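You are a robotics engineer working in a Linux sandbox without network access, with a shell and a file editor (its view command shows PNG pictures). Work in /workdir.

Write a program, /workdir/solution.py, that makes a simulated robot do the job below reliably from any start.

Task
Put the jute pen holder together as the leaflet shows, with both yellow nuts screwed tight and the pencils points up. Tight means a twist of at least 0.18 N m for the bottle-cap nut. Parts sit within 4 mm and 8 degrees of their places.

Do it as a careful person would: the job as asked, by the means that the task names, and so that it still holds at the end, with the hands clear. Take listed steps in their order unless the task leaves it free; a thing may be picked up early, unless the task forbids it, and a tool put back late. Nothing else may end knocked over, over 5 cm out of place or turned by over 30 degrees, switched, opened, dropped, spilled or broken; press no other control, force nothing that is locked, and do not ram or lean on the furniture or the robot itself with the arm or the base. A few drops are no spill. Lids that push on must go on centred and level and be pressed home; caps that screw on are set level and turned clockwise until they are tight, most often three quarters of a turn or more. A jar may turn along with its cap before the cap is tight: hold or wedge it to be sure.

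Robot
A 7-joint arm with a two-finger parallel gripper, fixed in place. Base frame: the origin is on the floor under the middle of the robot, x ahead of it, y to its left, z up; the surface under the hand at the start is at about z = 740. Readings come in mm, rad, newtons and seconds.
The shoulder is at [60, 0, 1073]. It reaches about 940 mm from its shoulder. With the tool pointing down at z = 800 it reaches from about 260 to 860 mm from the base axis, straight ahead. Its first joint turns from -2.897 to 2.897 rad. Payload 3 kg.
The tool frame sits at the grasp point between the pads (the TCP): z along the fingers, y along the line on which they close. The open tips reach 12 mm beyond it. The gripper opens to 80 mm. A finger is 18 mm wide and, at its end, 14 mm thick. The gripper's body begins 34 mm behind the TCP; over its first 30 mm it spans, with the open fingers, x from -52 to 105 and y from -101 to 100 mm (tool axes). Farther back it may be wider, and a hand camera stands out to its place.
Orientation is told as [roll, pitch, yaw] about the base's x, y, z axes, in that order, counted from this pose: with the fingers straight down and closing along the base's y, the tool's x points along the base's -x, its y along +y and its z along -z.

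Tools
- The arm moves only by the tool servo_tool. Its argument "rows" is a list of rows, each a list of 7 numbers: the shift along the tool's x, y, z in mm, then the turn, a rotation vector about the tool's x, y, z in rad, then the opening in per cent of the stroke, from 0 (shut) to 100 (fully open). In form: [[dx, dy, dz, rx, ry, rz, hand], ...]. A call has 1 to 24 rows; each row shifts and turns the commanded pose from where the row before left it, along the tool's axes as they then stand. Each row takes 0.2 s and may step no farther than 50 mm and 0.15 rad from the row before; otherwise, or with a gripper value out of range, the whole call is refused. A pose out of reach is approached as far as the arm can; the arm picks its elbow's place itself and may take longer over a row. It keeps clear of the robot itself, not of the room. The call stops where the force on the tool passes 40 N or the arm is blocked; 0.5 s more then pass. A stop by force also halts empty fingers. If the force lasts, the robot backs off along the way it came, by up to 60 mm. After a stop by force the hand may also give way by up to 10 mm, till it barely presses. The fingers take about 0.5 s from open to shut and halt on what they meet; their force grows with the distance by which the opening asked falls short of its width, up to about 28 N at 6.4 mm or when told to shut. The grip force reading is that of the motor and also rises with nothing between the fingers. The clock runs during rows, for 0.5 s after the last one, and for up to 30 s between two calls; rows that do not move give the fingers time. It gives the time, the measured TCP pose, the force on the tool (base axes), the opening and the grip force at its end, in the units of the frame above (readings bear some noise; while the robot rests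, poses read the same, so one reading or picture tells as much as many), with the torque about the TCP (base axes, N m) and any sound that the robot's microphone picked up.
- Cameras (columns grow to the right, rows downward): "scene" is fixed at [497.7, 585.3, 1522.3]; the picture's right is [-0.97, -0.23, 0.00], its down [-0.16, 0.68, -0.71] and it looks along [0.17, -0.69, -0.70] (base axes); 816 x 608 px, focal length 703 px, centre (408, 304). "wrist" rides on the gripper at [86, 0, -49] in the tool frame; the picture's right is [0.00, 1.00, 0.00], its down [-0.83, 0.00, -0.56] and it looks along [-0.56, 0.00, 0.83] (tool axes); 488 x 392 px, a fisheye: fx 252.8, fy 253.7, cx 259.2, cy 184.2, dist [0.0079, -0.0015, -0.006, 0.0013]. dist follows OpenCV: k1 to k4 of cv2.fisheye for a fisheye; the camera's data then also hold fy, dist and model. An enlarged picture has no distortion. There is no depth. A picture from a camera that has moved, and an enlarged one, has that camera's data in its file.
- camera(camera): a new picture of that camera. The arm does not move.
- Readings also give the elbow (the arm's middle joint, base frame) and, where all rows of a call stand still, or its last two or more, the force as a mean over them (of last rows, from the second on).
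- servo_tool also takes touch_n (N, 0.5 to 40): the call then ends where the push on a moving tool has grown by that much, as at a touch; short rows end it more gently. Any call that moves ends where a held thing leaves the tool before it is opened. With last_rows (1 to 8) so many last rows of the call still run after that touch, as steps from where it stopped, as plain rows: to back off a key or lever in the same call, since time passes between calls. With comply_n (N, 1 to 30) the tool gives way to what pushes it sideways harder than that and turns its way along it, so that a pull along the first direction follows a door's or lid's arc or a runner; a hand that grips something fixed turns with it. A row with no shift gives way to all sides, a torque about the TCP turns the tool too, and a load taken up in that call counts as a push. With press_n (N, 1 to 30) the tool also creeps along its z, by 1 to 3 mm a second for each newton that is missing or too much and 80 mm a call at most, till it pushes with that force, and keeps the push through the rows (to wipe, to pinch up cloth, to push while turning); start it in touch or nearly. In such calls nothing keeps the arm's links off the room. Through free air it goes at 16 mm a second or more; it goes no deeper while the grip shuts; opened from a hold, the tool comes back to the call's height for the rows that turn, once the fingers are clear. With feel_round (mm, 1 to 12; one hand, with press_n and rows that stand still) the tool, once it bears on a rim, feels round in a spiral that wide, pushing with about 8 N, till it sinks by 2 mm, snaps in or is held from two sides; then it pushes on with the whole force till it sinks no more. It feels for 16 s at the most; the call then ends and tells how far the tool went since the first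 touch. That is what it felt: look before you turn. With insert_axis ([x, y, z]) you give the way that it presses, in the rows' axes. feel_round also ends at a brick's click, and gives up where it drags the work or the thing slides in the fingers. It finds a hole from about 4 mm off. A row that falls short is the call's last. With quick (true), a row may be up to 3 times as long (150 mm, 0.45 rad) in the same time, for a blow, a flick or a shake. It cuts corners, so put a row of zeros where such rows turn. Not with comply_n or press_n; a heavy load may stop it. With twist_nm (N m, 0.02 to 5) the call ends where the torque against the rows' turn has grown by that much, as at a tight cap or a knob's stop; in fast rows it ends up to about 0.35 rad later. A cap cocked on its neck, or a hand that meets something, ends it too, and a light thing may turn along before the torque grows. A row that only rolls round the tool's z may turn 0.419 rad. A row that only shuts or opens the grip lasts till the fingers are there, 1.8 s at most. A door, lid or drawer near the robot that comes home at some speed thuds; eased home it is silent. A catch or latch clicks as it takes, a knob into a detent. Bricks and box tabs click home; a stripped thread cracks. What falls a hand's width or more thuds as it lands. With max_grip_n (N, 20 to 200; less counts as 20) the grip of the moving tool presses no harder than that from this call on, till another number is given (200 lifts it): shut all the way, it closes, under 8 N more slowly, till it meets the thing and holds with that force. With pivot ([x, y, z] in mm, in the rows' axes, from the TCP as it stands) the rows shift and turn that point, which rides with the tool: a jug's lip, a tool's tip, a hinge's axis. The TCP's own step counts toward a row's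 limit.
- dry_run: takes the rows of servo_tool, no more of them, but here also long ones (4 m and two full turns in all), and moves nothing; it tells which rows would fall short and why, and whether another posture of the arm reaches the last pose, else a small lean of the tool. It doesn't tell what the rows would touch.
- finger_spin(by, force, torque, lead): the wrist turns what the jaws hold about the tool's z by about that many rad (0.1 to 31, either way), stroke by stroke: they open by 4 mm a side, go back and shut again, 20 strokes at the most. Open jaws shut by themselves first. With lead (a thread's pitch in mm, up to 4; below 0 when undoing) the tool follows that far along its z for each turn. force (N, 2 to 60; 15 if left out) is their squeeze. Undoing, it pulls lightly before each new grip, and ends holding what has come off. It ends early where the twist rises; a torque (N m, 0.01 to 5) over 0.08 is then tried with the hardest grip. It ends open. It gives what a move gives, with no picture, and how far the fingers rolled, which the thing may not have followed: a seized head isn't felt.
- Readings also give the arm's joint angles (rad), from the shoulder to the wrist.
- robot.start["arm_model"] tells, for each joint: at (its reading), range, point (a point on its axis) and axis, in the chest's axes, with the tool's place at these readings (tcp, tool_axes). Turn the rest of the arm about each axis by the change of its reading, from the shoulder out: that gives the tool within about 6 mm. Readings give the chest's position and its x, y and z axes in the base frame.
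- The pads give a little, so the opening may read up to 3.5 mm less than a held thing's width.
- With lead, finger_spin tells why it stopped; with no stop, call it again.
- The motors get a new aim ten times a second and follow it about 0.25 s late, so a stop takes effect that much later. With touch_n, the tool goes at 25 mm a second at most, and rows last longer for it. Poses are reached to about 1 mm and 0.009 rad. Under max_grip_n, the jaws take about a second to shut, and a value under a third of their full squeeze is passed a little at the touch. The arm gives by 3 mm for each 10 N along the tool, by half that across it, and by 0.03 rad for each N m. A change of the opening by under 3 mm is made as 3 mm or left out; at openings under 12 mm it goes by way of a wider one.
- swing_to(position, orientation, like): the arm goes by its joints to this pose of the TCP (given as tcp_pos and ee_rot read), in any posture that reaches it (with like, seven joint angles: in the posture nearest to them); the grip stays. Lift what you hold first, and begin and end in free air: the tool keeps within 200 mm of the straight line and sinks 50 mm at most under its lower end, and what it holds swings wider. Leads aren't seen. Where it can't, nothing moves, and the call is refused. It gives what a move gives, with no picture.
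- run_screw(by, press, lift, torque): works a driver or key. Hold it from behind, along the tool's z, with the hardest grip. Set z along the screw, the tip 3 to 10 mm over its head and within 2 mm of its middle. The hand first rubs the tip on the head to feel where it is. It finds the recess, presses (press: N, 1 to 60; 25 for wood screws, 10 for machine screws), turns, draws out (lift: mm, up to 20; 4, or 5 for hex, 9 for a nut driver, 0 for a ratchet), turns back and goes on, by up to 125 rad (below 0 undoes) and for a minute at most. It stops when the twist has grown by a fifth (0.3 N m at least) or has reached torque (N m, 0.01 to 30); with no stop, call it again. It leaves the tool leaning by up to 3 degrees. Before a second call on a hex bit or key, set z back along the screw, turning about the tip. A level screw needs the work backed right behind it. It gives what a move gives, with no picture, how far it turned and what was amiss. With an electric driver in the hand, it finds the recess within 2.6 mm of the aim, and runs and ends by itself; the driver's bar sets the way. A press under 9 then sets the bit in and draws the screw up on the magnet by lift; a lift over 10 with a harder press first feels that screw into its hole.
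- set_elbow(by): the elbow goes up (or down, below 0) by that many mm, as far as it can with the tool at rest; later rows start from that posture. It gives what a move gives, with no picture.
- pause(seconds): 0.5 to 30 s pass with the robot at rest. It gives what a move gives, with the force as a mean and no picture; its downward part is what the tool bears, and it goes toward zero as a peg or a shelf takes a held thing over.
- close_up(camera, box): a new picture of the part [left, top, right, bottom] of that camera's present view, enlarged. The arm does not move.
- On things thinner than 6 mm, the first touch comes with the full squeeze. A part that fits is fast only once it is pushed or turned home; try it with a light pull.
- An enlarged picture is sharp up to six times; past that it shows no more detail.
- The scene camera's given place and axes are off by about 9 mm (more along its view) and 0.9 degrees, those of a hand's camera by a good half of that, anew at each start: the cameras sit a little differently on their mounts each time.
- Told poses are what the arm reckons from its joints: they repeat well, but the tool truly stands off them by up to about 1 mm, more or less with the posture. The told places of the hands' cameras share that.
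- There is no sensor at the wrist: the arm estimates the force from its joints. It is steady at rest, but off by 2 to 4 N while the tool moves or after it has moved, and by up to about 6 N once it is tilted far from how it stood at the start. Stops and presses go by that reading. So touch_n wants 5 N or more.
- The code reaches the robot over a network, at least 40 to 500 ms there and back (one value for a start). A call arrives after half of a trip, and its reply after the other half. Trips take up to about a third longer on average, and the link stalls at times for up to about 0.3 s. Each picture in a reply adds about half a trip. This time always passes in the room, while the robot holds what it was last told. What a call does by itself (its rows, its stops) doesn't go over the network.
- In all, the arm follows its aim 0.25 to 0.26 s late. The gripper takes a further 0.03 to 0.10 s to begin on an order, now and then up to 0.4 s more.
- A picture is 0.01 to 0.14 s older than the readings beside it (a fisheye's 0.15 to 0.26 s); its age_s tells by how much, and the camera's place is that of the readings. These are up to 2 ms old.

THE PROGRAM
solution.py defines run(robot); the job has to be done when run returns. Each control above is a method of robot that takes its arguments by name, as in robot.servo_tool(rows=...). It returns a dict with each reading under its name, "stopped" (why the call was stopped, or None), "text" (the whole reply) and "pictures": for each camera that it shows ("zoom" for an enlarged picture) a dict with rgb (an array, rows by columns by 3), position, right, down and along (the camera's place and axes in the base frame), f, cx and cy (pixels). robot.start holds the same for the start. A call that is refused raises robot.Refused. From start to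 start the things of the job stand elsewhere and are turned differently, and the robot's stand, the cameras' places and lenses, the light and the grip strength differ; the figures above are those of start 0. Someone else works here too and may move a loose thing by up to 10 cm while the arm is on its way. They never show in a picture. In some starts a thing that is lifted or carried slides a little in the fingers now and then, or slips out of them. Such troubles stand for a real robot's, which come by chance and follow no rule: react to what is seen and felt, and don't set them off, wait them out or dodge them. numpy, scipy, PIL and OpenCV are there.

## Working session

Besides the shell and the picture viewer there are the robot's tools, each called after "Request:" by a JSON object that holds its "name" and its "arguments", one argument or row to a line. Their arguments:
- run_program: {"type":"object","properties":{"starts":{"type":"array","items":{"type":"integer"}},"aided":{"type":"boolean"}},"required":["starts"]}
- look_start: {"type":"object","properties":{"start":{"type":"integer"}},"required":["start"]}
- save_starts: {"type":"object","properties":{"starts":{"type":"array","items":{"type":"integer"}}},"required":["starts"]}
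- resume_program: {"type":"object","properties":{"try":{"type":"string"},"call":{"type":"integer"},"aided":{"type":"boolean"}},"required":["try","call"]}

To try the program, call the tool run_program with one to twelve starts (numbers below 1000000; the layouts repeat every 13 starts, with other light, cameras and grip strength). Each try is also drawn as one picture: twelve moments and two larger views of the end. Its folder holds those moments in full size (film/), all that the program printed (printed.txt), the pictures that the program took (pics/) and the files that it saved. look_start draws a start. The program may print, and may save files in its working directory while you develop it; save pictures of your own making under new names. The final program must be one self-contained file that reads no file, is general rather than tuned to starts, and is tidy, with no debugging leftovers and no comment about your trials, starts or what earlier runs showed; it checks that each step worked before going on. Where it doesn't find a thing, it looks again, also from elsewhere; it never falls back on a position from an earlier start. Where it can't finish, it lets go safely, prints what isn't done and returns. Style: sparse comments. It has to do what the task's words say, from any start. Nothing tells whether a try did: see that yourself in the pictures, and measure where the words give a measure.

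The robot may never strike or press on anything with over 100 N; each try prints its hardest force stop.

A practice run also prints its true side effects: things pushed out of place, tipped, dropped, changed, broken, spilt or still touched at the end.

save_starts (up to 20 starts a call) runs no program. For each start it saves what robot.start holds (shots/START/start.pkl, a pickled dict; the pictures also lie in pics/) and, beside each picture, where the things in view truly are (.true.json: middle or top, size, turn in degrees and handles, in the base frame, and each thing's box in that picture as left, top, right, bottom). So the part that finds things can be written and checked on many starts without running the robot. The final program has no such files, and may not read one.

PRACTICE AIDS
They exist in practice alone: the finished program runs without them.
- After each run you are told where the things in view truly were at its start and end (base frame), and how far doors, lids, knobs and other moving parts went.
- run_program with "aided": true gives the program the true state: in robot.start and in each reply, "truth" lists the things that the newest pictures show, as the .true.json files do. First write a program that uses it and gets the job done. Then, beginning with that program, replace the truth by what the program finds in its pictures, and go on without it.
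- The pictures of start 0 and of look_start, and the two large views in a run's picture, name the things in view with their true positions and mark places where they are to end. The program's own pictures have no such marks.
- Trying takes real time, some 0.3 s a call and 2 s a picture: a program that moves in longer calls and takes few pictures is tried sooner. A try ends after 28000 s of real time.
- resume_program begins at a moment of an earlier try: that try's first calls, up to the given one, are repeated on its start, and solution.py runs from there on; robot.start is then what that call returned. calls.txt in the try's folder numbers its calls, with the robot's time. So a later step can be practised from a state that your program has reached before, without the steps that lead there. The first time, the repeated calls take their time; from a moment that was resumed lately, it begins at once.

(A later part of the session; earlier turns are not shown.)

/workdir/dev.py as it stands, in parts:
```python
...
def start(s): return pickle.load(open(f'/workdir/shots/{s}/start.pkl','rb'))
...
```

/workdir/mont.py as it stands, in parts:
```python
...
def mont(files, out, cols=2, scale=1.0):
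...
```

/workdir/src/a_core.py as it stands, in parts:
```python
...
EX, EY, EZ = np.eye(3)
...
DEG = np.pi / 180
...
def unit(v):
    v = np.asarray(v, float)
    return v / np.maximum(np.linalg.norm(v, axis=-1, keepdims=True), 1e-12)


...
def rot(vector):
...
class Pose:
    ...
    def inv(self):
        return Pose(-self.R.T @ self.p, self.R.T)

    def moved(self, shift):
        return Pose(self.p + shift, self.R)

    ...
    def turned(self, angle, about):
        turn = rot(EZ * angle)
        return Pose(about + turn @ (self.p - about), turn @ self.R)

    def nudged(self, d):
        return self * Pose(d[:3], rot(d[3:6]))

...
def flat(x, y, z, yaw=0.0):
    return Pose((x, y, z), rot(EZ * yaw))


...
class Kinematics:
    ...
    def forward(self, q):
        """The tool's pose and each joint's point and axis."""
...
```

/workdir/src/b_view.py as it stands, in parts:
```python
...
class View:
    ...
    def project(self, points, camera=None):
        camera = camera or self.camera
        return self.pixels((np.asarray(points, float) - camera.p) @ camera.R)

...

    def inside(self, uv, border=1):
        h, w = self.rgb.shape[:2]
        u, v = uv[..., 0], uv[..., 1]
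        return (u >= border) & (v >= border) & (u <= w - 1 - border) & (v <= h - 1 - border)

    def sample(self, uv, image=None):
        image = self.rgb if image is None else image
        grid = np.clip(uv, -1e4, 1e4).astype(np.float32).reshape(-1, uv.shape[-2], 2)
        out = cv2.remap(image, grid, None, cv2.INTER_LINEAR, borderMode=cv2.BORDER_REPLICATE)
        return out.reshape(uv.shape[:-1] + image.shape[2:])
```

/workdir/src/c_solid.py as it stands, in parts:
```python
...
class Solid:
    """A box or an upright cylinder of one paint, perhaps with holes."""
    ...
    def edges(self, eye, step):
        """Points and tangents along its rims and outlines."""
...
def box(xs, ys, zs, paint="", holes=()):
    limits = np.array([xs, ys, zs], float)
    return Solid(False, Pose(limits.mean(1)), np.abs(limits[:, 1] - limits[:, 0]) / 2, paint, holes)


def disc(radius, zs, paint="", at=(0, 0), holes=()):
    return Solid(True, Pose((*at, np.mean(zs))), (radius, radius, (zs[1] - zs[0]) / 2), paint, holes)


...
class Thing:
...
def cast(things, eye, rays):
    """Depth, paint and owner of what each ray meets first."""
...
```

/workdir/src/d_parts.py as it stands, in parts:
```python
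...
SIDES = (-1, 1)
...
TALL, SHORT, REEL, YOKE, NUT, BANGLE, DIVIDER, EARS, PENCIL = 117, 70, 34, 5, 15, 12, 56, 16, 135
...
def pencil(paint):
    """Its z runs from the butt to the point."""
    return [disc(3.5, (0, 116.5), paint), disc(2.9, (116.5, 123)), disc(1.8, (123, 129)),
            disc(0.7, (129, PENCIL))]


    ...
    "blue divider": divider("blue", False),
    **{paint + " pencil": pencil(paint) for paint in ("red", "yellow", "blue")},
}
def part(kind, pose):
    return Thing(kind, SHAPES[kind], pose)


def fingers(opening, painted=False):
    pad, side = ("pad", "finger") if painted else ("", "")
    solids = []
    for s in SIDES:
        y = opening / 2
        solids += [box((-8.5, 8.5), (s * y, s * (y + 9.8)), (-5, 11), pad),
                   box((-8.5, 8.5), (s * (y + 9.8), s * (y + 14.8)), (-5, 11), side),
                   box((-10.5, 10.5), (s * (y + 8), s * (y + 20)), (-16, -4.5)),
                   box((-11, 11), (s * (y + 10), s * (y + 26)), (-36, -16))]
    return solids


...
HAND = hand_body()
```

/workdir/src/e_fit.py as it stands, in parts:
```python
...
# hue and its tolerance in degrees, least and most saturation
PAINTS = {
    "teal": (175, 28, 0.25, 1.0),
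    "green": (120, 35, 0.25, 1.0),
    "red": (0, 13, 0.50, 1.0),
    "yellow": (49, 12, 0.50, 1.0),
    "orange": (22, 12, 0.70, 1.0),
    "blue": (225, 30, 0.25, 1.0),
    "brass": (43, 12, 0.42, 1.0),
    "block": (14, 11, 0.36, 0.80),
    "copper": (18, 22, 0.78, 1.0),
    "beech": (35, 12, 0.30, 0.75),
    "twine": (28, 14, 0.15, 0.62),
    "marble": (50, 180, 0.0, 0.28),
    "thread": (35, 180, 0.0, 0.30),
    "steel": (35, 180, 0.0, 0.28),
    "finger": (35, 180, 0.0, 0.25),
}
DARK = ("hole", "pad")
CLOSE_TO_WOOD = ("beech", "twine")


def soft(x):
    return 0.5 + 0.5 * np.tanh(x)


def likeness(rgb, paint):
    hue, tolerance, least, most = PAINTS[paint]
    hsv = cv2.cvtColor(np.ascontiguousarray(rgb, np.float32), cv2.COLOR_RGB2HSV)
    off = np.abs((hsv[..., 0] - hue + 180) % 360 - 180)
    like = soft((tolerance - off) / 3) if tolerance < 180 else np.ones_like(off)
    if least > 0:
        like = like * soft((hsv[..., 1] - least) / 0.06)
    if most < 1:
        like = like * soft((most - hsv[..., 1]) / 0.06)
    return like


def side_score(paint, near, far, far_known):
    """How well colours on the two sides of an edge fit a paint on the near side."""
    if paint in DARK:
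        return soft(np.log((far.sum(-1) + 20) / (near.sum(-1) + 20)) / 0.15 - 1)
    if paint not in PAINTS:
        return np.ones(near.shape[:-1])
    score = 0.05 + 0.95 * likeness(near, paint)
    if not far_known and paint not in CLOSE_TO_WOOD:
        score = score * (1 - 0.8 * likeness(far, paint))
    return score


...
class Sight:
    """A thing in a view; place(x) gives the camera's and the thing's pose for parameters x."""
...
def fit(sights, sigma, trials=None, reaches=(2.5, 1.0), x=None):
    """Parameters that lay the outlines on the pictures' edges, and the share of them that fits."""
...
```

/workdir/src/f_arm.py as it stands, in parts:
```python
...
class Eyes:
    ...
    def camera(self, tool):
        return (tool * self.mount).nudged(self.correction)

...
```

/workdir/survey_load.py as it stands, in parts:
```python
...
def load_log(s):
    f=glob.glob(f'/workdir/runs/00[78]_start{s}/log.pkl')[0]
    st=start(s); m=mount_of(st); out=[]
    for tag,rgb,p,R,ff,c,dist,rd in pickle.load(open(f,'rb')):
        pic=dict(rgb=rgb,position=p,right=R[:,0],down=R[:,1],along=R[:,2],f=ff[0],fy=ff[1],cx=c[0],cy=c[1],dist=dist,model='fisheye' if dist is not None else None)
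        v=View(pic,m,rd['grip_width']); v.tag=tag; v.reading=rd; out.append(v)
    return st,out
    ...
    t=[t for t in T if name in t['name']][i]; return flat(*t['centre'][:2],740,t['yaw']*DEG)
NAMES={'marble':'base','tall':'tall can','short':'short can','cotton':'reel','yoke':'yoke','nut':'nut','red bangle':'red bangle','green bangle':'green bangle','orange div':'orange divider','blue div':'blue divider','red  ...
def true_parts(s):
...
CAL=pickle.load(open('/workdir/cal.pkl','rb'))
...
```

View /workdir/v/a.png

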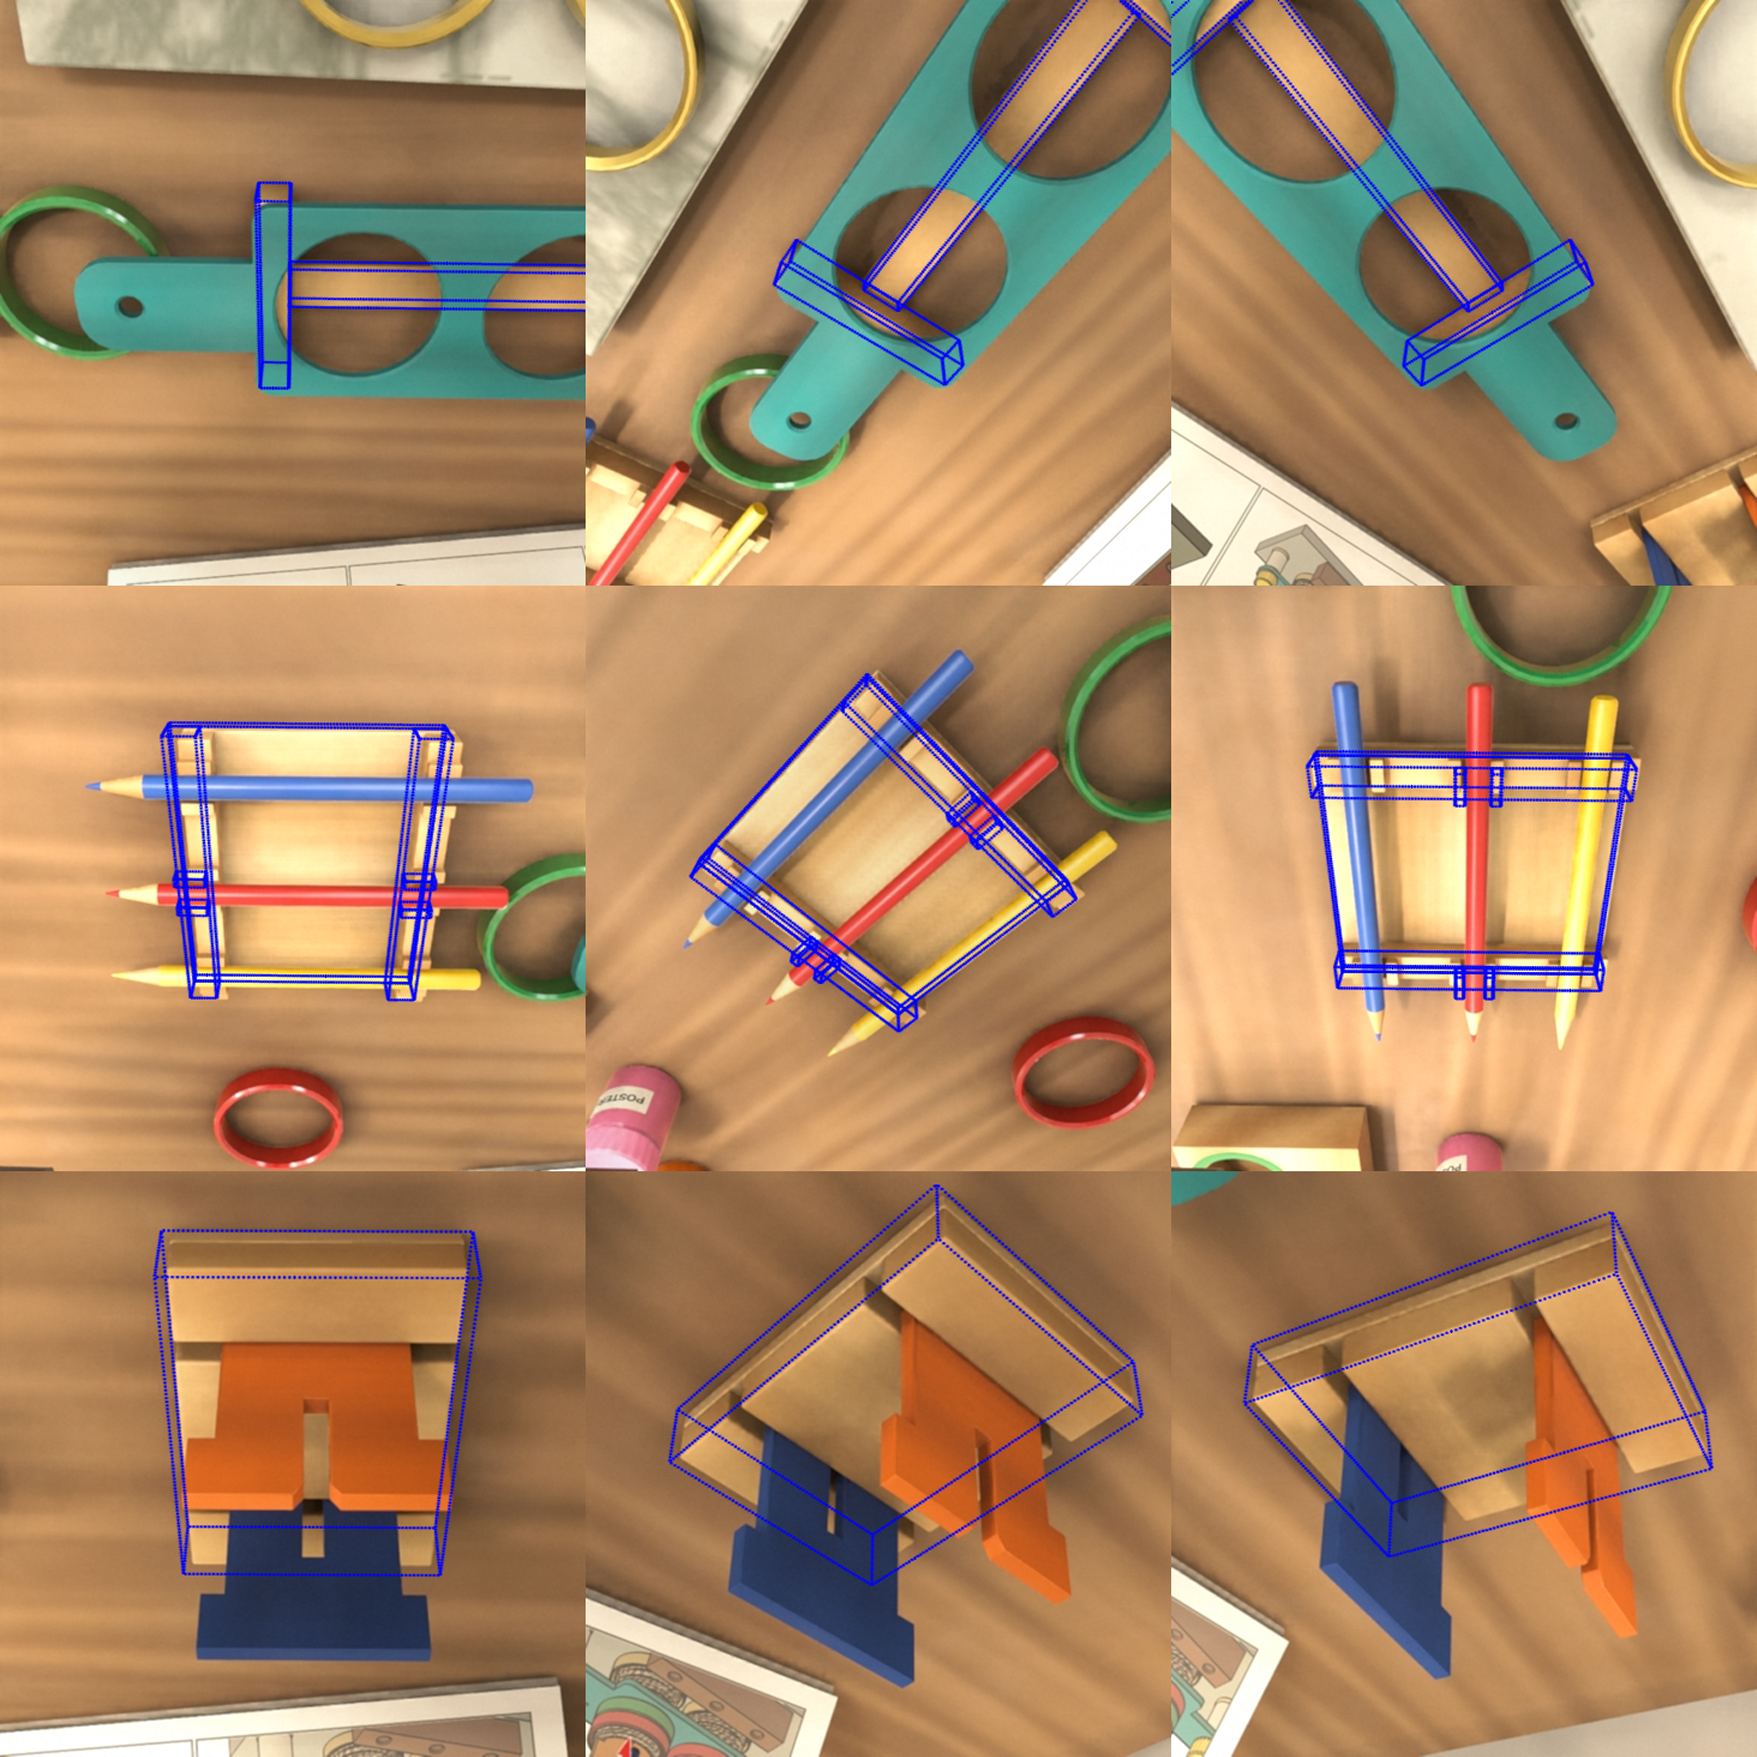

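```bash
cd /workdir && python3 - <<'EOF'
s=open('src/e_fit.py').read()
a=s.index('PAINTS = {'); b=s.index('def side_score')
s=s[:a]+'''PAINTS = {
    "teal": (177, 20, 0.28, 1.0),
    "green": (105, 45, 0.28, 1.0),
    "red": (2, 13, 0.46, 1.0),
    "yellow": (49, 11, 0.52, 1.0),
    "orange": (22, 10, 0.64, 1.0),
    "blue": (226, 20, 0.28, 1.0),
    "brass": (48, 9, 0.38, 1.0),
    "block": (18, 9, 0.24, 0.70),
    "copper": (14, 18, 0.72, 1.0),
    "beech": (39, 6, 0.28, 0.62),
    "twine": (31, 9, 0.22, 0.60),
    "wood": (31, 6, 0.24, 0.54),
    "marble": (0, 180, 0.0, 0.22),
    "paper": (0, 180, 0.0, 0.20),
    "thread": (0, 180, 0.0, 0.32),
    "steel": (0, 180, 0.0, 0.28),
    "finger": (0, 180, 0.0, 0.25),
}
WOOD = np.array([1.0, 0.8, 0.59])
DARK = ("hole", "pad")
CLOSE_TO_WOOD = ("beech", "twine")
BLEACHED = ("yellow", "orange", "red", "beech")


def soft(x):
    return 0.5 + 0.5 * np.tanh(x)


def likeness(rgb, paint):
    hue, tolerance, least, most = PAINTS[paint]
    hsv = cv2.cvtColor(np.ascontiguousarray(rgb, np.float32), cv2.COLOR_RGB2HSV)
    glare = soft((rgb[..., 0] - 238) / 8) if paint in BLEACHED else 0
    off = np.abs((hsv[..., 0] - hue - 8 * glare + 180) % 360 - 180)
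    like = soft((tolerance + 8 * glare - off) / 2.5) if tolerance < 180 else np.ones_like(off)
    if least > 0:
        like = like * soft((hsv[..., 1] - least * (1 - 0.45 * glare)) / 0.05)
    if most < 1:
        like = like * soft((most - hsv[..., 1]) / 0.05)
    return like


def white_balance(views):
    """Gains that give the commonest colour, the table's, its usual tint."""
    pixels = np.vstack([view.rgb[view.clear][::7] for view in views]) + 1
    tints, tint = np.log(pixels / pixels[:, :1]), np.log(WOOD)
    for reach in (0.4, 0.15, 0.08, 0.08):
        near = np.abs(tints - tint).max(1) < reach
        if near.any():
            tint = np.median(tints[near], 0)
    return (WOOD / np.exp(tint)).astype(np.float32)


'''+s[b:]
open('src/e_fit.py','w').write(s)
s=open('src/b_view.py').read()
s=s.replace('''    def inside(self''','''    def uncovered(self, things, spare=1):
        """Which pixels show none of these things."""
        h, w = self.rgb.shape[:2]
        uv = np.mgrid[1:h:3, 1:w:3][::-1]
        rays = self.rays(uv.reshape(2, -1).T)
        free = np.isinf(cast(things, self.camera.p, rays @ self.camera.R.T)[0]) & (rays[:, 2] > 0.5)
        free = ndimage.minimum_filter(free.reshape(uv.shape[1:]), 2 * spare + 1)
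        return cv2.resize(free.astype(np.uint8), (w, h), interpolation=cv2.INTER_NEAREST) > 0

    def inside(self''')
open('src/b_view.py','w').write(s)
s=open('src/d_parts.py').read()
s=s.replace('''    return [disc(3.5, (0, 116.5), paint), disc(2.9, (116.5, 123)), disc(1.8, (123, 129)),
            disc(0.7, (129, PENCIL))]''','''    cone = [disc(3.2 - 0.56 * i, (116.5 + 3 * i, 119.5 + 3 * i), "cedar") for i in range(4)]
    return [disc(3.5, (0, 116.5), paint), *cone, disc(0.7, (128.5, PENCIL))]''')
s=s.replace('''    **{paint + " pencil"''','''    "leaflet": [Solid(False, Pose(R=rot(EX * -28.5 * DEG)) * Pose((0, 1, 150)), (211, 1, 150), "paper"),
                box((-211, 211), (150, 230), (0, 120))],
    "cradle": [*(box((s * 55, s * 65), (-34, 34), (0, 16)) for s in SIDES), box((-55, 55), (-7, 7), (0, 6))],
    "divider rack": [box((-30, 30), (-41, 41), (0, 17))],
    "pencil rack": [box((-43, 43), (-51, 51), (0, 4)),
                    *(box((s * 33, s * 43), (-51, 51), (4, 14.5)) for s in SIDES)],
    **{paint + " pencil"''')
s=s.replace("(-5, 11), pad)","(-5.5, 10.2), pad)").replace("(-5, 11), side)","(-5.5, 10.2), side)")
open('src/d_parts.py','w').write(s)
EOF
cat > src/g_chart.py <<'EOF'


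# ---------------------------------------------------------------- searching the table

CELL = 2.5
MARKS = ("teal", "green", "red", "yellow", "orange", "blue", "brass", "block", "marble", "copper", "hole", "beech")


def stencil(thing):
    """For each of a thing's paints: its height and where it shows from above."""
    reach = max(np.abs(thing.pose(s.edges(EZ, 10)[0])[:, :2]).max() for s in thing.solids) * 1.15 + 14
    axis = np.arange(-int(reach / CELL), int(reach / CELL) + 1) * CELL
    x, y = np.meshgrid(axis, axis)
    eye = EZ * 2e4
    rays = unit(np.column_stack([x.ravel(), y.ravel(), 0 * x.ravel()]) - eye)
    paints = cast([thing], eye, rays)[1]
    filled = [Solid(s.round, s.pose, s.half, "") for s in thing.solids]
    heights = eye[2] + rays[:, 2] * cast([Thing("", filled, thing.pose)], eye, rays)[0]
    return [(paint, round(np.median(heights[paints == paint])), (paints == paint).reshape(x.shape))
            for paint in MARKS if (paints == paint).sum() > 3]


class Chart:
    """Wide views laid on level planes, to look for things by their paints."""

    def __init__(self, views, table, centre, reach):
        self.views, self.table = views, table
        axis = np.arange(-reach, reach, CELL)
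        self.x, self.y = np.meshgrid(centre[0] + axis, centre[1] + axis)
        self.masks = [view.clear.astype(np.float32) for view in views]
        self.places = {}

    def explain(self, thing):
        """Leaves out the pixels that show this thing."""
        for view, mask in zip(self.views, self.masks):
            mask *= view.uncovered([thing], 0)

    def samples(self, paint, height):
        if height not in self.places:
            points = np.stack([self.x, self.y, np.full(self.x.shape, self.table + height)], -1)
            self.places[height] = [view.project(points).astype(np.float32) for view in self.views]
        for view, mask, uv in zip(self.views, self.masks, self.places[height]):
            if paint in ("hole", "beech"):
                light = np.log(view.rgb.sum(-1) + 20)
                light -= cv2.GaussianBlur(light, (0, 0), 5 if paint == "hole" else 14)
                like = soft((-0.25 - light) / 0.1) if paint == "hole" else soft((light - 0.1) / 0.08)
                like = like * (likeness(view.rgb, paint) if paint == "beech" else 1)
            else:
                like = likeness(view.rgb, paint)
            yield view.sample(uv, like.astype(np.float32)), view.sample(uv, mask) * view.inside(uv)

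    def layer(self, paint, height):
        likes, seen = map(np.array, zip(*self.samples(paint, height)))
        count = seen.sum(0)
        return (likes * seen).sum(0) / (count + 0.3), count / (count + 0.3)

    def find(self, thing, yaws, count):
        """The likeliest poses, with scores, of a thing that rests on the table as given."""
        layers = [(*self.layer(paint, height), mask) for paint, height, mask in stencil(thing)]
        best, turn = np.full(self.x.shape, -1.0), np.zeros(self.x.shape)
        for yaw in yaws:
            score = 0
            for like, seen, mask in layers:
                spin = cv2.getRotationMatrix2D((len(mask) // 2,) * 2, -yaw / DEG, 1)
                inner = cv2.warpAffine(mask.astype(np.float32), spin, mask.shape)
                away = ndimage.distance_transform_edt(inner < 0.5) * CELL
                outer = ((away > 4) & (away < 11)).astype(np.float32)
                shown = np.maximum(cv2.filter2D(seen, -1, inner / inner.sum()), 0.6)
                score = score + cv2.filter2D(like, -1, inner / inner.sum() - outer / outer.sum()) / shown
            better = score > best
            best[better], turn[better] = score[better], yaw
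        found = []
        for _ in range(count):
            at = np.unravel_index(best.argmax(), best.shape)
            found.append((best[at] / len(layers), flat(self.x[at], self.y[at], self.table, turn[at]) * thing.pose))
            best[np.hypot(self.x - self.x[at], self.y - self.y[at]) < 26] = -1
        return found
EOF
cat > survey_load2.py <<'EOF'
exec(open('/workdir/survey_load.py').read())
WOOD=np.array([1.0,0.8,0.59])
def loadc(s):
    st,L=load_log(s)
    for v in L:
        v.camera=v.told.nudged(CAL[s][:6]); v.hand=Thing('h',HAND+fingers(v.width),v.tool)
        if v.tag=='wide': v.clear=v.uncovered([v.hand])
    g=white_balance([v for v in L if v.tag=='wide'])
    for v in L: v.rgb*=g
    return st,L
EOF
cat > t_det.py <<'EOF'
exec(open('/workdir/survey_load2.py').read())
import time
LY=Pose((-67.5,0,18),rot(EY*90*DEG))
K=[('yoke',Pose((0,0,16)),np.arange(0,180,6),1),('base',Pose(),np.arange(0,360,8),1),('tall can',Pose(),[0],1),('short can',Pose(),[0],1),
 ('orange divider',Pose((0,0,4)),np.arange(0,180,12),1),('blue divider',Pose((0,0,4)),np.arange(0,180,12),1),
 *[(c+' pencil',LY,np.arange(0,360,4),1) for c in ('red','yellow','blue')],('red bangle',Pose(),[0],2),('green bangle',Pose(),[0],2),('nut',Pose(),[0],2),('reel',Pose(),[0],2)]
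for s in map(int,sys.argv[1:]):
    st,L=loadc(s); P=true_parts(s); W=[v for v in L if v.tag=='wide']
    Y=[p for p in P if p.kind=='yoke'][0].pose
    ch=Chart(W,740,Y((0,-120,0)),560); print('start',s)
    for kind,rest,yaws,n in K:
        t=time.time(); f=ch.find(part(kind,rest),np.array(yaws)*DEG,n+2); t=time.time()-t
        o=[]
        for sc,pose in f:
            c=lambda p:p((0,0,60 if 'pencil' in kind else 0))
            d=min(np.linalg.norm(c(p.pose)-c(pose)) for p in P if p.kind==kind)
            th=part(kind,pose); Z=Pose(R=pose.R.T)
            pl=lambda x:pose.turned(x[2],c(pose)).moved((x[0],x[1],0))
            x,sh=fit([Sight(v,th,lambda x,v=v:(v.camera,pl(x)),[v.hand]) for v in W],[6,6,.1],None,(5,3))
            o.append(f"{sc:.2f}/{sh:.2f}({'ok %.0f'%d if d<22 else 'X %.0f,%.0f'%tuple(Y.inv()(pose.p)[:2])})")
        print(f'  {kind:15s} {t:.1f}s',*o)
        for sc,pose in f[:n]: ch.explain(part(kind,pose))
EOF
python3 t_det.py 13 17 & python3 t_det.py 20 18 > v/o2.txt; wait; cat v/o2.txt
```

```text
start 13
  yoke            0.4s 0.88/0.77(ok 2) 0.31/0.19(X -64,-11) 0.30/0.20(X 64,11)
  base            2.0s 0.73/0.73(ok 1) 0.35/0.25(X 41,-122) 0.33/0.25(X -44,-121)
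  tall can        0.1s 0.87/0.83(ok 2) 0.27/0.35(X -249,-128) 0.17/0.24(X -152,-103)
  short can       0.1s 0.83/0.75(ok 3) 0.41/0.23(X -185,-58) 0.30/0.11(X 418,9)
  orange divider  0.3s 0.54/0.76(ok 1) 0.30/0.14(X -177,-51) 0.28/0.20(X 418,19)
  blue divider    0.3s 0.54/0.13(X 445,143) 0.48/0.12(X 471,144) 0.48/0.08(ok 15)
  red pencil      1.3s 0.81/0.91(ok 1) 0.77/0.68(X 525,154) 0.73/0.70(X 416,150)
  yellow pencil   1.3s 0.90/0.88(ok 2) 0.85/0.71(ok 9) 0.83/0.74(X 406,82)
  blue pencil     1.3s 0.70/0.79(ok 4) 0.64/0.76(ok 10) 0.53/0.59(X 242,-61)
  red bangle      0.1s 0.85/0.69(ok 0) 0.75/0.62(ok 3) 0.36/0.09(X 483,186) 0.17/0.10(X 484,135)
  green bangle    0.0s 0.78/0.46(ok 0) 0.64/0.60(ok 4) 0.14/0.15(X 571,-38) 0.13/0.09(X 130,-57)
  nut             0.1s 0.82/0.84(X -94,-228) 0.66/0.76(ok 4) 0.57/0.20(X 453,-85) 0.49/0.15(X 433,86)
  reel            0.1s 0.82/0.55(ok 1) 0.78/0.56(ok 1) 0.58/0.17(X 517,-87) 0.47/0.14(X 570,-88)
start 17
  yoke            0.4s 0.84/0.48(ok 1) 0.30/0.18(X -61,-12) 0.29/0.14(X 65,-12)
  base            1.8s 0.60/0.46(ok 2) 0.29/0.13(X -11,-203) 0.28/0.15(X 32,-123)
  tall can        0.1s 0.87/0.56(ok 1) 0.24/0.24(X 413,-78) 0.21/0.26(X -34,-236)
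  short can       0.1s 0.87/0.60(ok 2) 0.45/0.21(X -190,-63) 0.44/0.25(X 423,-13)
  orange divider  0.3s 0.46/0.47(ok 5) 0.43/0.14(X -178,-60) 0.36/0.08(X 427,4)
  blue divider    0.3s 0.83/0.13(X 456,139) 0.53/0.08(X 428,139) 0.50/0.40(ok 10)
  red pencil      1.3s 0.71/0.49(ok 7) 0.67/0.50(ok 9) 0.60/0.45(X 526,147)
  yellow pencil   1.3s 0.76/0.45(ok 4) 0.67/0.42(ok 13) 0.55/0.29(X 243,7)
  blue pencil     1.3s 0.60/0.45(ok 4) 0.55/0.38(ok 11) 0.45/0.32(X 241,-65)
  red bangle      0.1s 0.79/0.59(ok 2) 0.71/0.48(ok 3) 0.20/0.04(X 509,190) 0.17/0.06(X 498,135)
  green bangle    0.0s 0.74/0.51(ok 2) 0.72/0.57(ok 2) 0.15/0.17(X 572,-37) 0.14/0.05(X 118,-139)
  nut             0.1s 0.81/0.56(X 31,-243) 0.75/0.77(ok 1) 0.61/0.18(X 451,-82) 0.55/0.28(X 503,90)
  reel            0.1s 0.76/0.34(ok 2) 0.66/0.16(X 487,36) 0.63/0.44(ok 2) 0.58/0.17(X 515,-94)
start 20
  yoke            0.4s 0.87/0.71(ok 2) 0.31/0.18(X -65,-14) 0.31/0.20(X 63,-13)
  base            2.0s 0.60/0.64(ok 4) 0.32/0.14(X -64,-237) 0.32/0.18(X -7,-166)
  tall can        0.1s 0.79/0.72(ok 7) 0.34/0.31(X -207,-212) 0.24/0.24(X -216,-188)
  short can       0.1s 0.83/0.84(ok 2) 0.33/0.23(X -187,-60) 0.30/0.14(X 414,9)
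  orange divider  0.3s 0.57/0.35(ok 9) 0.32/0.16(X 411,-149) 0.30/0.14(X -178,-52)
  blue divider    0.3s 0.50/0.25(ok 11) 0.47/0.13(X 450,145) 0.43/0.10(X 420,145)
  red pencil      1.3s 0.79/0.75(ok 6) 0.76/0.72(X 517,154) 0.72/0.78(X 410,149)
  yellow pencil   1.3s 0.85/0.72(ok 6) 0.78/0.69(ok 7) 0.78/0.71(X 517,87)
  blue pencil     1.3s 0.67/0.81(ok 2) 0.61/0.69(X 405,184) 0.61/0.65(ok 14)
  red bangle      0.1s 0.73/0.62(ok 1) 0.71/0.40(ok 3) 0.15/0.10(X 435,181) 0.15/0.11(X 143,-45)
  green bangle    0.0s 0.69/0.57(ok 4) 0.64/0.66(ok 1) 0.13/0.10(X 384,-131) 0.12/0.10(X 556,-44)
  nut             0.1s 0.85/0.69(X 97,-331) 0.85/0.76(ok 3) 0.54/0.20(X 451,-86) 0.42/0.09(X 427,88)
  reel            0.1s 0.81/0.46(ok 4) 0.60/0.61(ok 4) 0.57/0.16(X 514,-84) 0.49/0.14(X 464,-85)
start 18
  yoke            0.4s 0.85/0.75(ok 2) 0.30/0.21(X 65,9) 0.30/0.17(X -62,-12)
  base            1.8s 0.72/0.75(ok 1) 0.33/0.28(X -4,-152) 0.33/0.20(X 41,-235)
  tall can        0.1s 0.87/0.81(ok 1) 0.36/0.29(X -194,-336) 0.27/0.29(X -200,-309)
  short can       0.1s 0.94/0.90(ok 1) 0.38/0.27(X -187,-60) 0.34/0.19(X 403,4)
  orange divider  0.3s 0.53/0.65(ok 5) 0.33/0.18(X -175,-58) 0.31/0.08(X 414,7)
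  blue divider    0.3s 0.58/0.51(ok 9) 0.42/0.04(X -179,-16) 0.38/0.09(X 442,127)
  red pencil      1.3s 0.80/0.80(ok 5) 0.76/0.77(X 401,148) 0.73/0.82(ok 8)
  yellow pencil   1.3s 0.91/0.79(ok 4) 0.83/0.80(ok 11) 0.80/0.73(X 518,79)
  blue pencil     1.3s 0.72/0.81(ok 6) 0.70/0.88(ok 6) 0.53/0.59(X 237,-65)
  red bangle      0.1s 0.74/0.71(ok 2) 0.54/0.47(ok 2) 0.26/0.15(X 490,182) 0.14/0.15(X 435,181)
  green bangle    0.0s 0.81/0.64(ok 2) 0.75/0.64(ok 2) 0.16/0.15(X 569,-39) 0.13/0.17(X 582,-12)
  nut             0.1s 0.84/0.77(X -49,-329) 0.80/0.80(ok 2) 0.72/0.27(X -134,428) 0.58/0.22(X 451,-86)
  reel            0.1s 0.74/0.59(ok 2) 0.62/0.67(ok 2) 0.55/0.13(X 516,-92) 0.46/0.09(X 352,-97)
```

```bash
cd /workdir && cat > t_clut.py <<'EOF'
exec(open('/workdir/survey_load2.py').read())
ims=[]
for s in map(int,sys.argv[1:]):
    st,L=loadc(s); P=true_parts(s); W=[v for v in L if v.tag=='wide']
    Y=[p for p in P if p.kind=='yoke'][0].pose
    ch=Chart(W,740,Y((0,-120,0)),620)
    for p in P: ch.explain(p)
    wood,seen=ch.layer('wood',0); pale,_=ch.layer('paper',0); be,_=ch.layer('beech',24)
    ims.append(np.dstack([pale,wood,be])[::-1]*255)
mont([i.astype(np.uint8) for i in ims],'v/a.png',3,1.2)
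EOF
python3 t_clut.py 13 14 17 20 21 23
```

```text
(no output)
```

View /workdir/v/a.png

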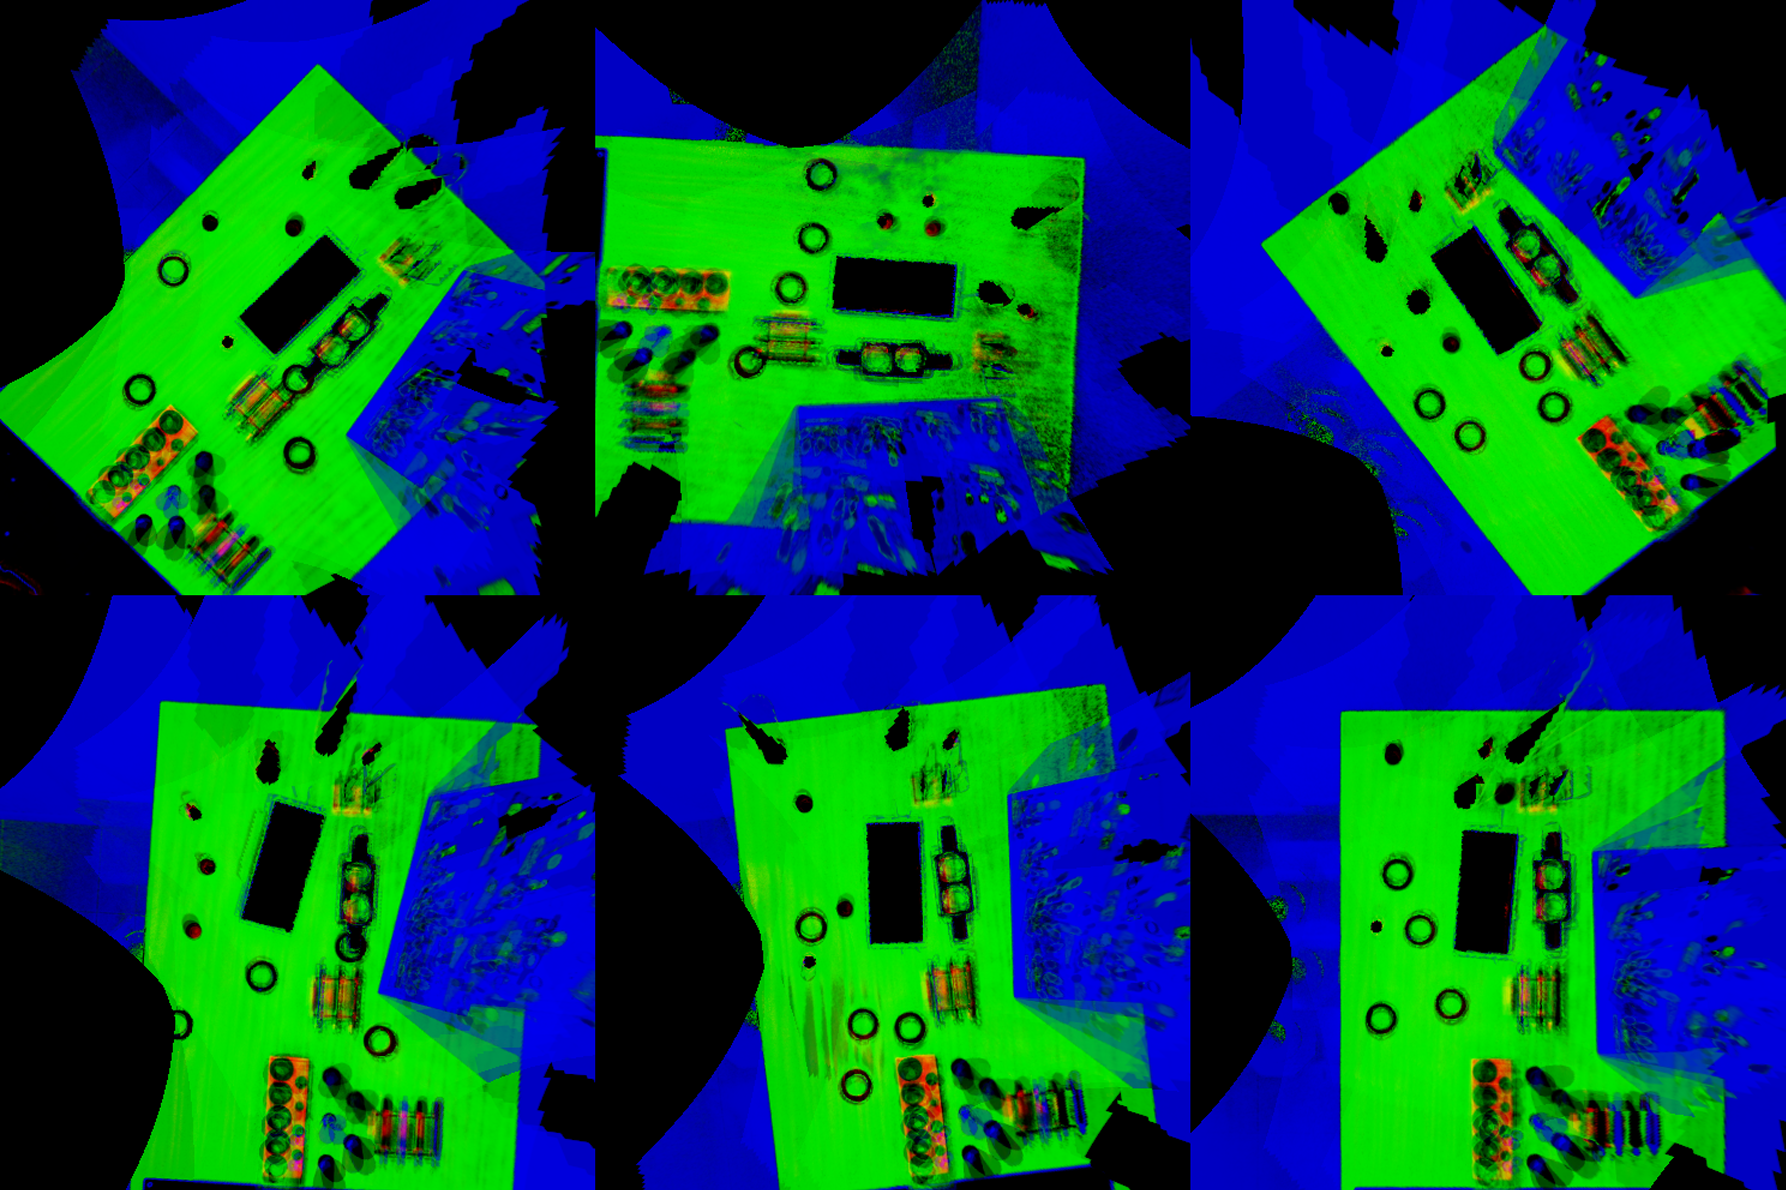

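```bash
cd /workdir && python3 - <<'EOF'
exec(open('/workdir/survey_load2.py').read())
st=start(0); k=Kinematics(st)
print(k.range.T); print('tool frame joint points'); print(k.tool.inv()(k.points)); print(k.points)
for q4 in (0.1,0.3,0.467,0.6,0.8,1.0,1.2):
    p,pts,_=k.forward([0,0,0,q4,0,0,0]); print(q4,np.linalg.norm(pts[5]-pts[1]),np.linalg.norm(pts[4]-pts[1]))
print({kk:v for kk,v in st.items() if kk not in('pictures','arm_model','text')})
print(st['arm_model'])
EOF
sed -n 1,200p runs/008_start19/calls.txt | cut -c1-150 | head -50
```

```text
[[-2.862 -1.728 -2.862  0.105 -2.862 -0.576 -3.648]
 [ 2.862  1.728  2.862  3.037  2.862  3.124  2.077]]
tool frame joint points
[[ 403.8    238.718  -51.1  ]
 [ 403.8    238.718  -51.1  ]
 [ 485.589  202.793 -354.2  ]
 [ 415.377  161.815 -368.3  ]
 [  83.437   27.714 -206.8  ]
 [  83.437   27.714 -206.8  ]
 [  -0.072    0.039  -99.8  ]]
[[  60.1      0.118 1072.9  ]
 [  60.1      0.118 1072.9  ]
 [ -21.689  -35.807 1376.   ]
 [  48.523  -76.785 1390.1  ]
 [ 380.463 -210.886 1228.6  ]
 [ 380.463 -210.886 1228.6  ]
 [ 463.972 -238.561 1121.6  ]]
0.1 707.367764315327 707.367764315327
0.3 716.8597598942694 716.8597598942694
0.467 719.3472921159881 719.3472921159881
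0.6 717.7727468993278 717.772746899328
0.8 709.4889691162359 709.4889691162359
1.0 694.1797264561202 694.1797264561202
1.2 672.0023102320622 672.0023102320622
{'stopped': None, 'clock': 0.0, 'tcp_pos': [463.9, -238.6, 1021.8], 'ee_rot': [0.0, 0.0, 0.0], 'force': [0.0, 0.0, 0.0], 'torque': [0.0, 0.0, 0.0], 'grip_width': 80.2, 'grasp_force': 0.1, 'joint angles': [0.414, -0.286, -0.923, 2.395, -0.281, 0.942, -0.319], 'elbow': [47.9, -77.1, 1389.9], 'chest position': [0.1, 0.1, 1072.9], 'chest axes': [[1.0, 0.0003, 0.0], [-0.0003, 1.0, 0.0], [0.0, 0.0, 1.0]]}
{'at': [0.41364, -0.28676, -0.92258, 2.39424, -0.2817, 0.94265, -0.31957], 'range': [[-2.86234, 2.86234], [-1.72788, 1.72788], [-2.86234, 2.86234], [0.10472, 3.03687], [-2.86234, 2.86234], [-0.57596, 3.12414], [-3.64774, 2.07694]], 'point': [[60.0, 0.0, 0.0], [60.0, 0.0, 0.0], [-21.8, -35.9, 303.1], [48.4, -76.9, 317.2], [380.3, -211.1, 155.7], [380.3, -211.1, 155.7], [463.8, -238.8, 48.7]], 'axis': [[0.0, 0.0, 1.0], [-0.402, 0.9156, 0.0], [-0.259, -0.1137, 0.9592], [0.4574, 0.8602, 0.2254], [0.7682, -0.2545, -0.5875], [0.3149, 0.9491, 0.0006], [0.0003, 0.0005, -1.0]], 'slides': [False, False, False, False, False, False, False], 'tcp': [463.9, -238.7, -51.3], 'tool_axes': [[-1.0, 0.0007, -0.0003], [0.0007, 1.0, 0.0005], [0.0003, 0.0005, -1.0]]}
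1 2.9 s servo_tool
2 3.2 s camera
3 6.0 s servo_tool
4 7.8 s swing_to
5 8.8 s servo_tool
6 9.1 s camera
7 12.4 s servo_tool
8 12.7 s camera
9 16.7 s servo_tool
10 18.1 s swing_to
11 19.1 s servo_tool
12 19.4 s camera
13 22.8 s servo_tool
14 23.1 s camera
15 25.8 s servo_tool
16 26.1 s close_up
17 26.6 s close_up
18 30.3 s servo_tool
19 30.6 s close_up
20 31.0 s close_up
21 34.8 s servo_tool
22 35.1 s close_up
23 35.6 s close_up
24 41.3 s servo_tool
25 42.3 s servo_tool
26 42.6 s close_up
27 43.0 s close_up
28 47.3 s servo_tool
29 48.9 s swing_to
30 49.9 s servo_tool
31 50.2 s close_up
32 50.6 s close_up
33 52.4 s servo_tool
34 52.6 s close_up
35 53.0 s close_up
36 55.1 s servo_tool
37 55.4 s close_up
38 55.8 s close_up
```

```bash
cd /workdir && ls src && wc -l src/*.py && sed -n 1,200p src/g_chart.py | head -30
```

```text
a_core.py
b_view.py
c_solid.py
d_parts.py
e_fit.py
f_arm.py
g_chart.py
  134 src/a_core.py
   61 src/b_view.py
  116 src/c_solid.py
   82 src/d_parts.py
  213 src/e_fit.py
  110 src/f_arm.py
   77 src/g_chart.py
  793 total


# ---------------------------------------------------------------- searching the table

CELL = 2.5
MARKS = ("teal", "green", "red", "yellow", "orange", "blue", "brass", "block", "marble", "copper", "hole", "beech")


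def stencil(thing):
    """For each of a thing's paints: its height and where it shows from above."""
    reach = max(np.abs(thing.pose(s.edges(EZ, 10)[0])[:, :2]).max() for s in thing.solids) * 1.15 + 14
    axis = np.arange(-int(reach / CELL), int(reach / CELL) + 1) * CELL
    x, y = np.meshgrid(axis, axis)
    eye = EZ * 2e4
    rays = unit(np.column_stack([x.ravel(), y.ravel(), 0 * x.ravel()]) - eye)
    paints = cast([thing], eye, rays)[1]
    filled = [Solid(s.round, s.pose, s.half, "") for s in thing.solids]
    heights = eye[2] + rays[:, 2] * cast([Thing("", filled, thing.pose)], eye, rays)[0]
    return [(paint, round(np.median(heights[paints == paint])), (paints == paint).reshape(x.shape))
            for paint in MARKS if (paints == paint).sum() > 3]


class Chart:
    """Wide views laid on level planes, to look for things by their paints."""

    def __init__(self, views, table, centre, reach):
        self.views, self.table = views, table
        axis = np.arange(-reach, reach, CELL)
        self.x, self.y = np.meshgrid(centre[0] + axis, centre[1] + axis)
        self.masks = [view.clear.astype(np.float32) for view in views]
```

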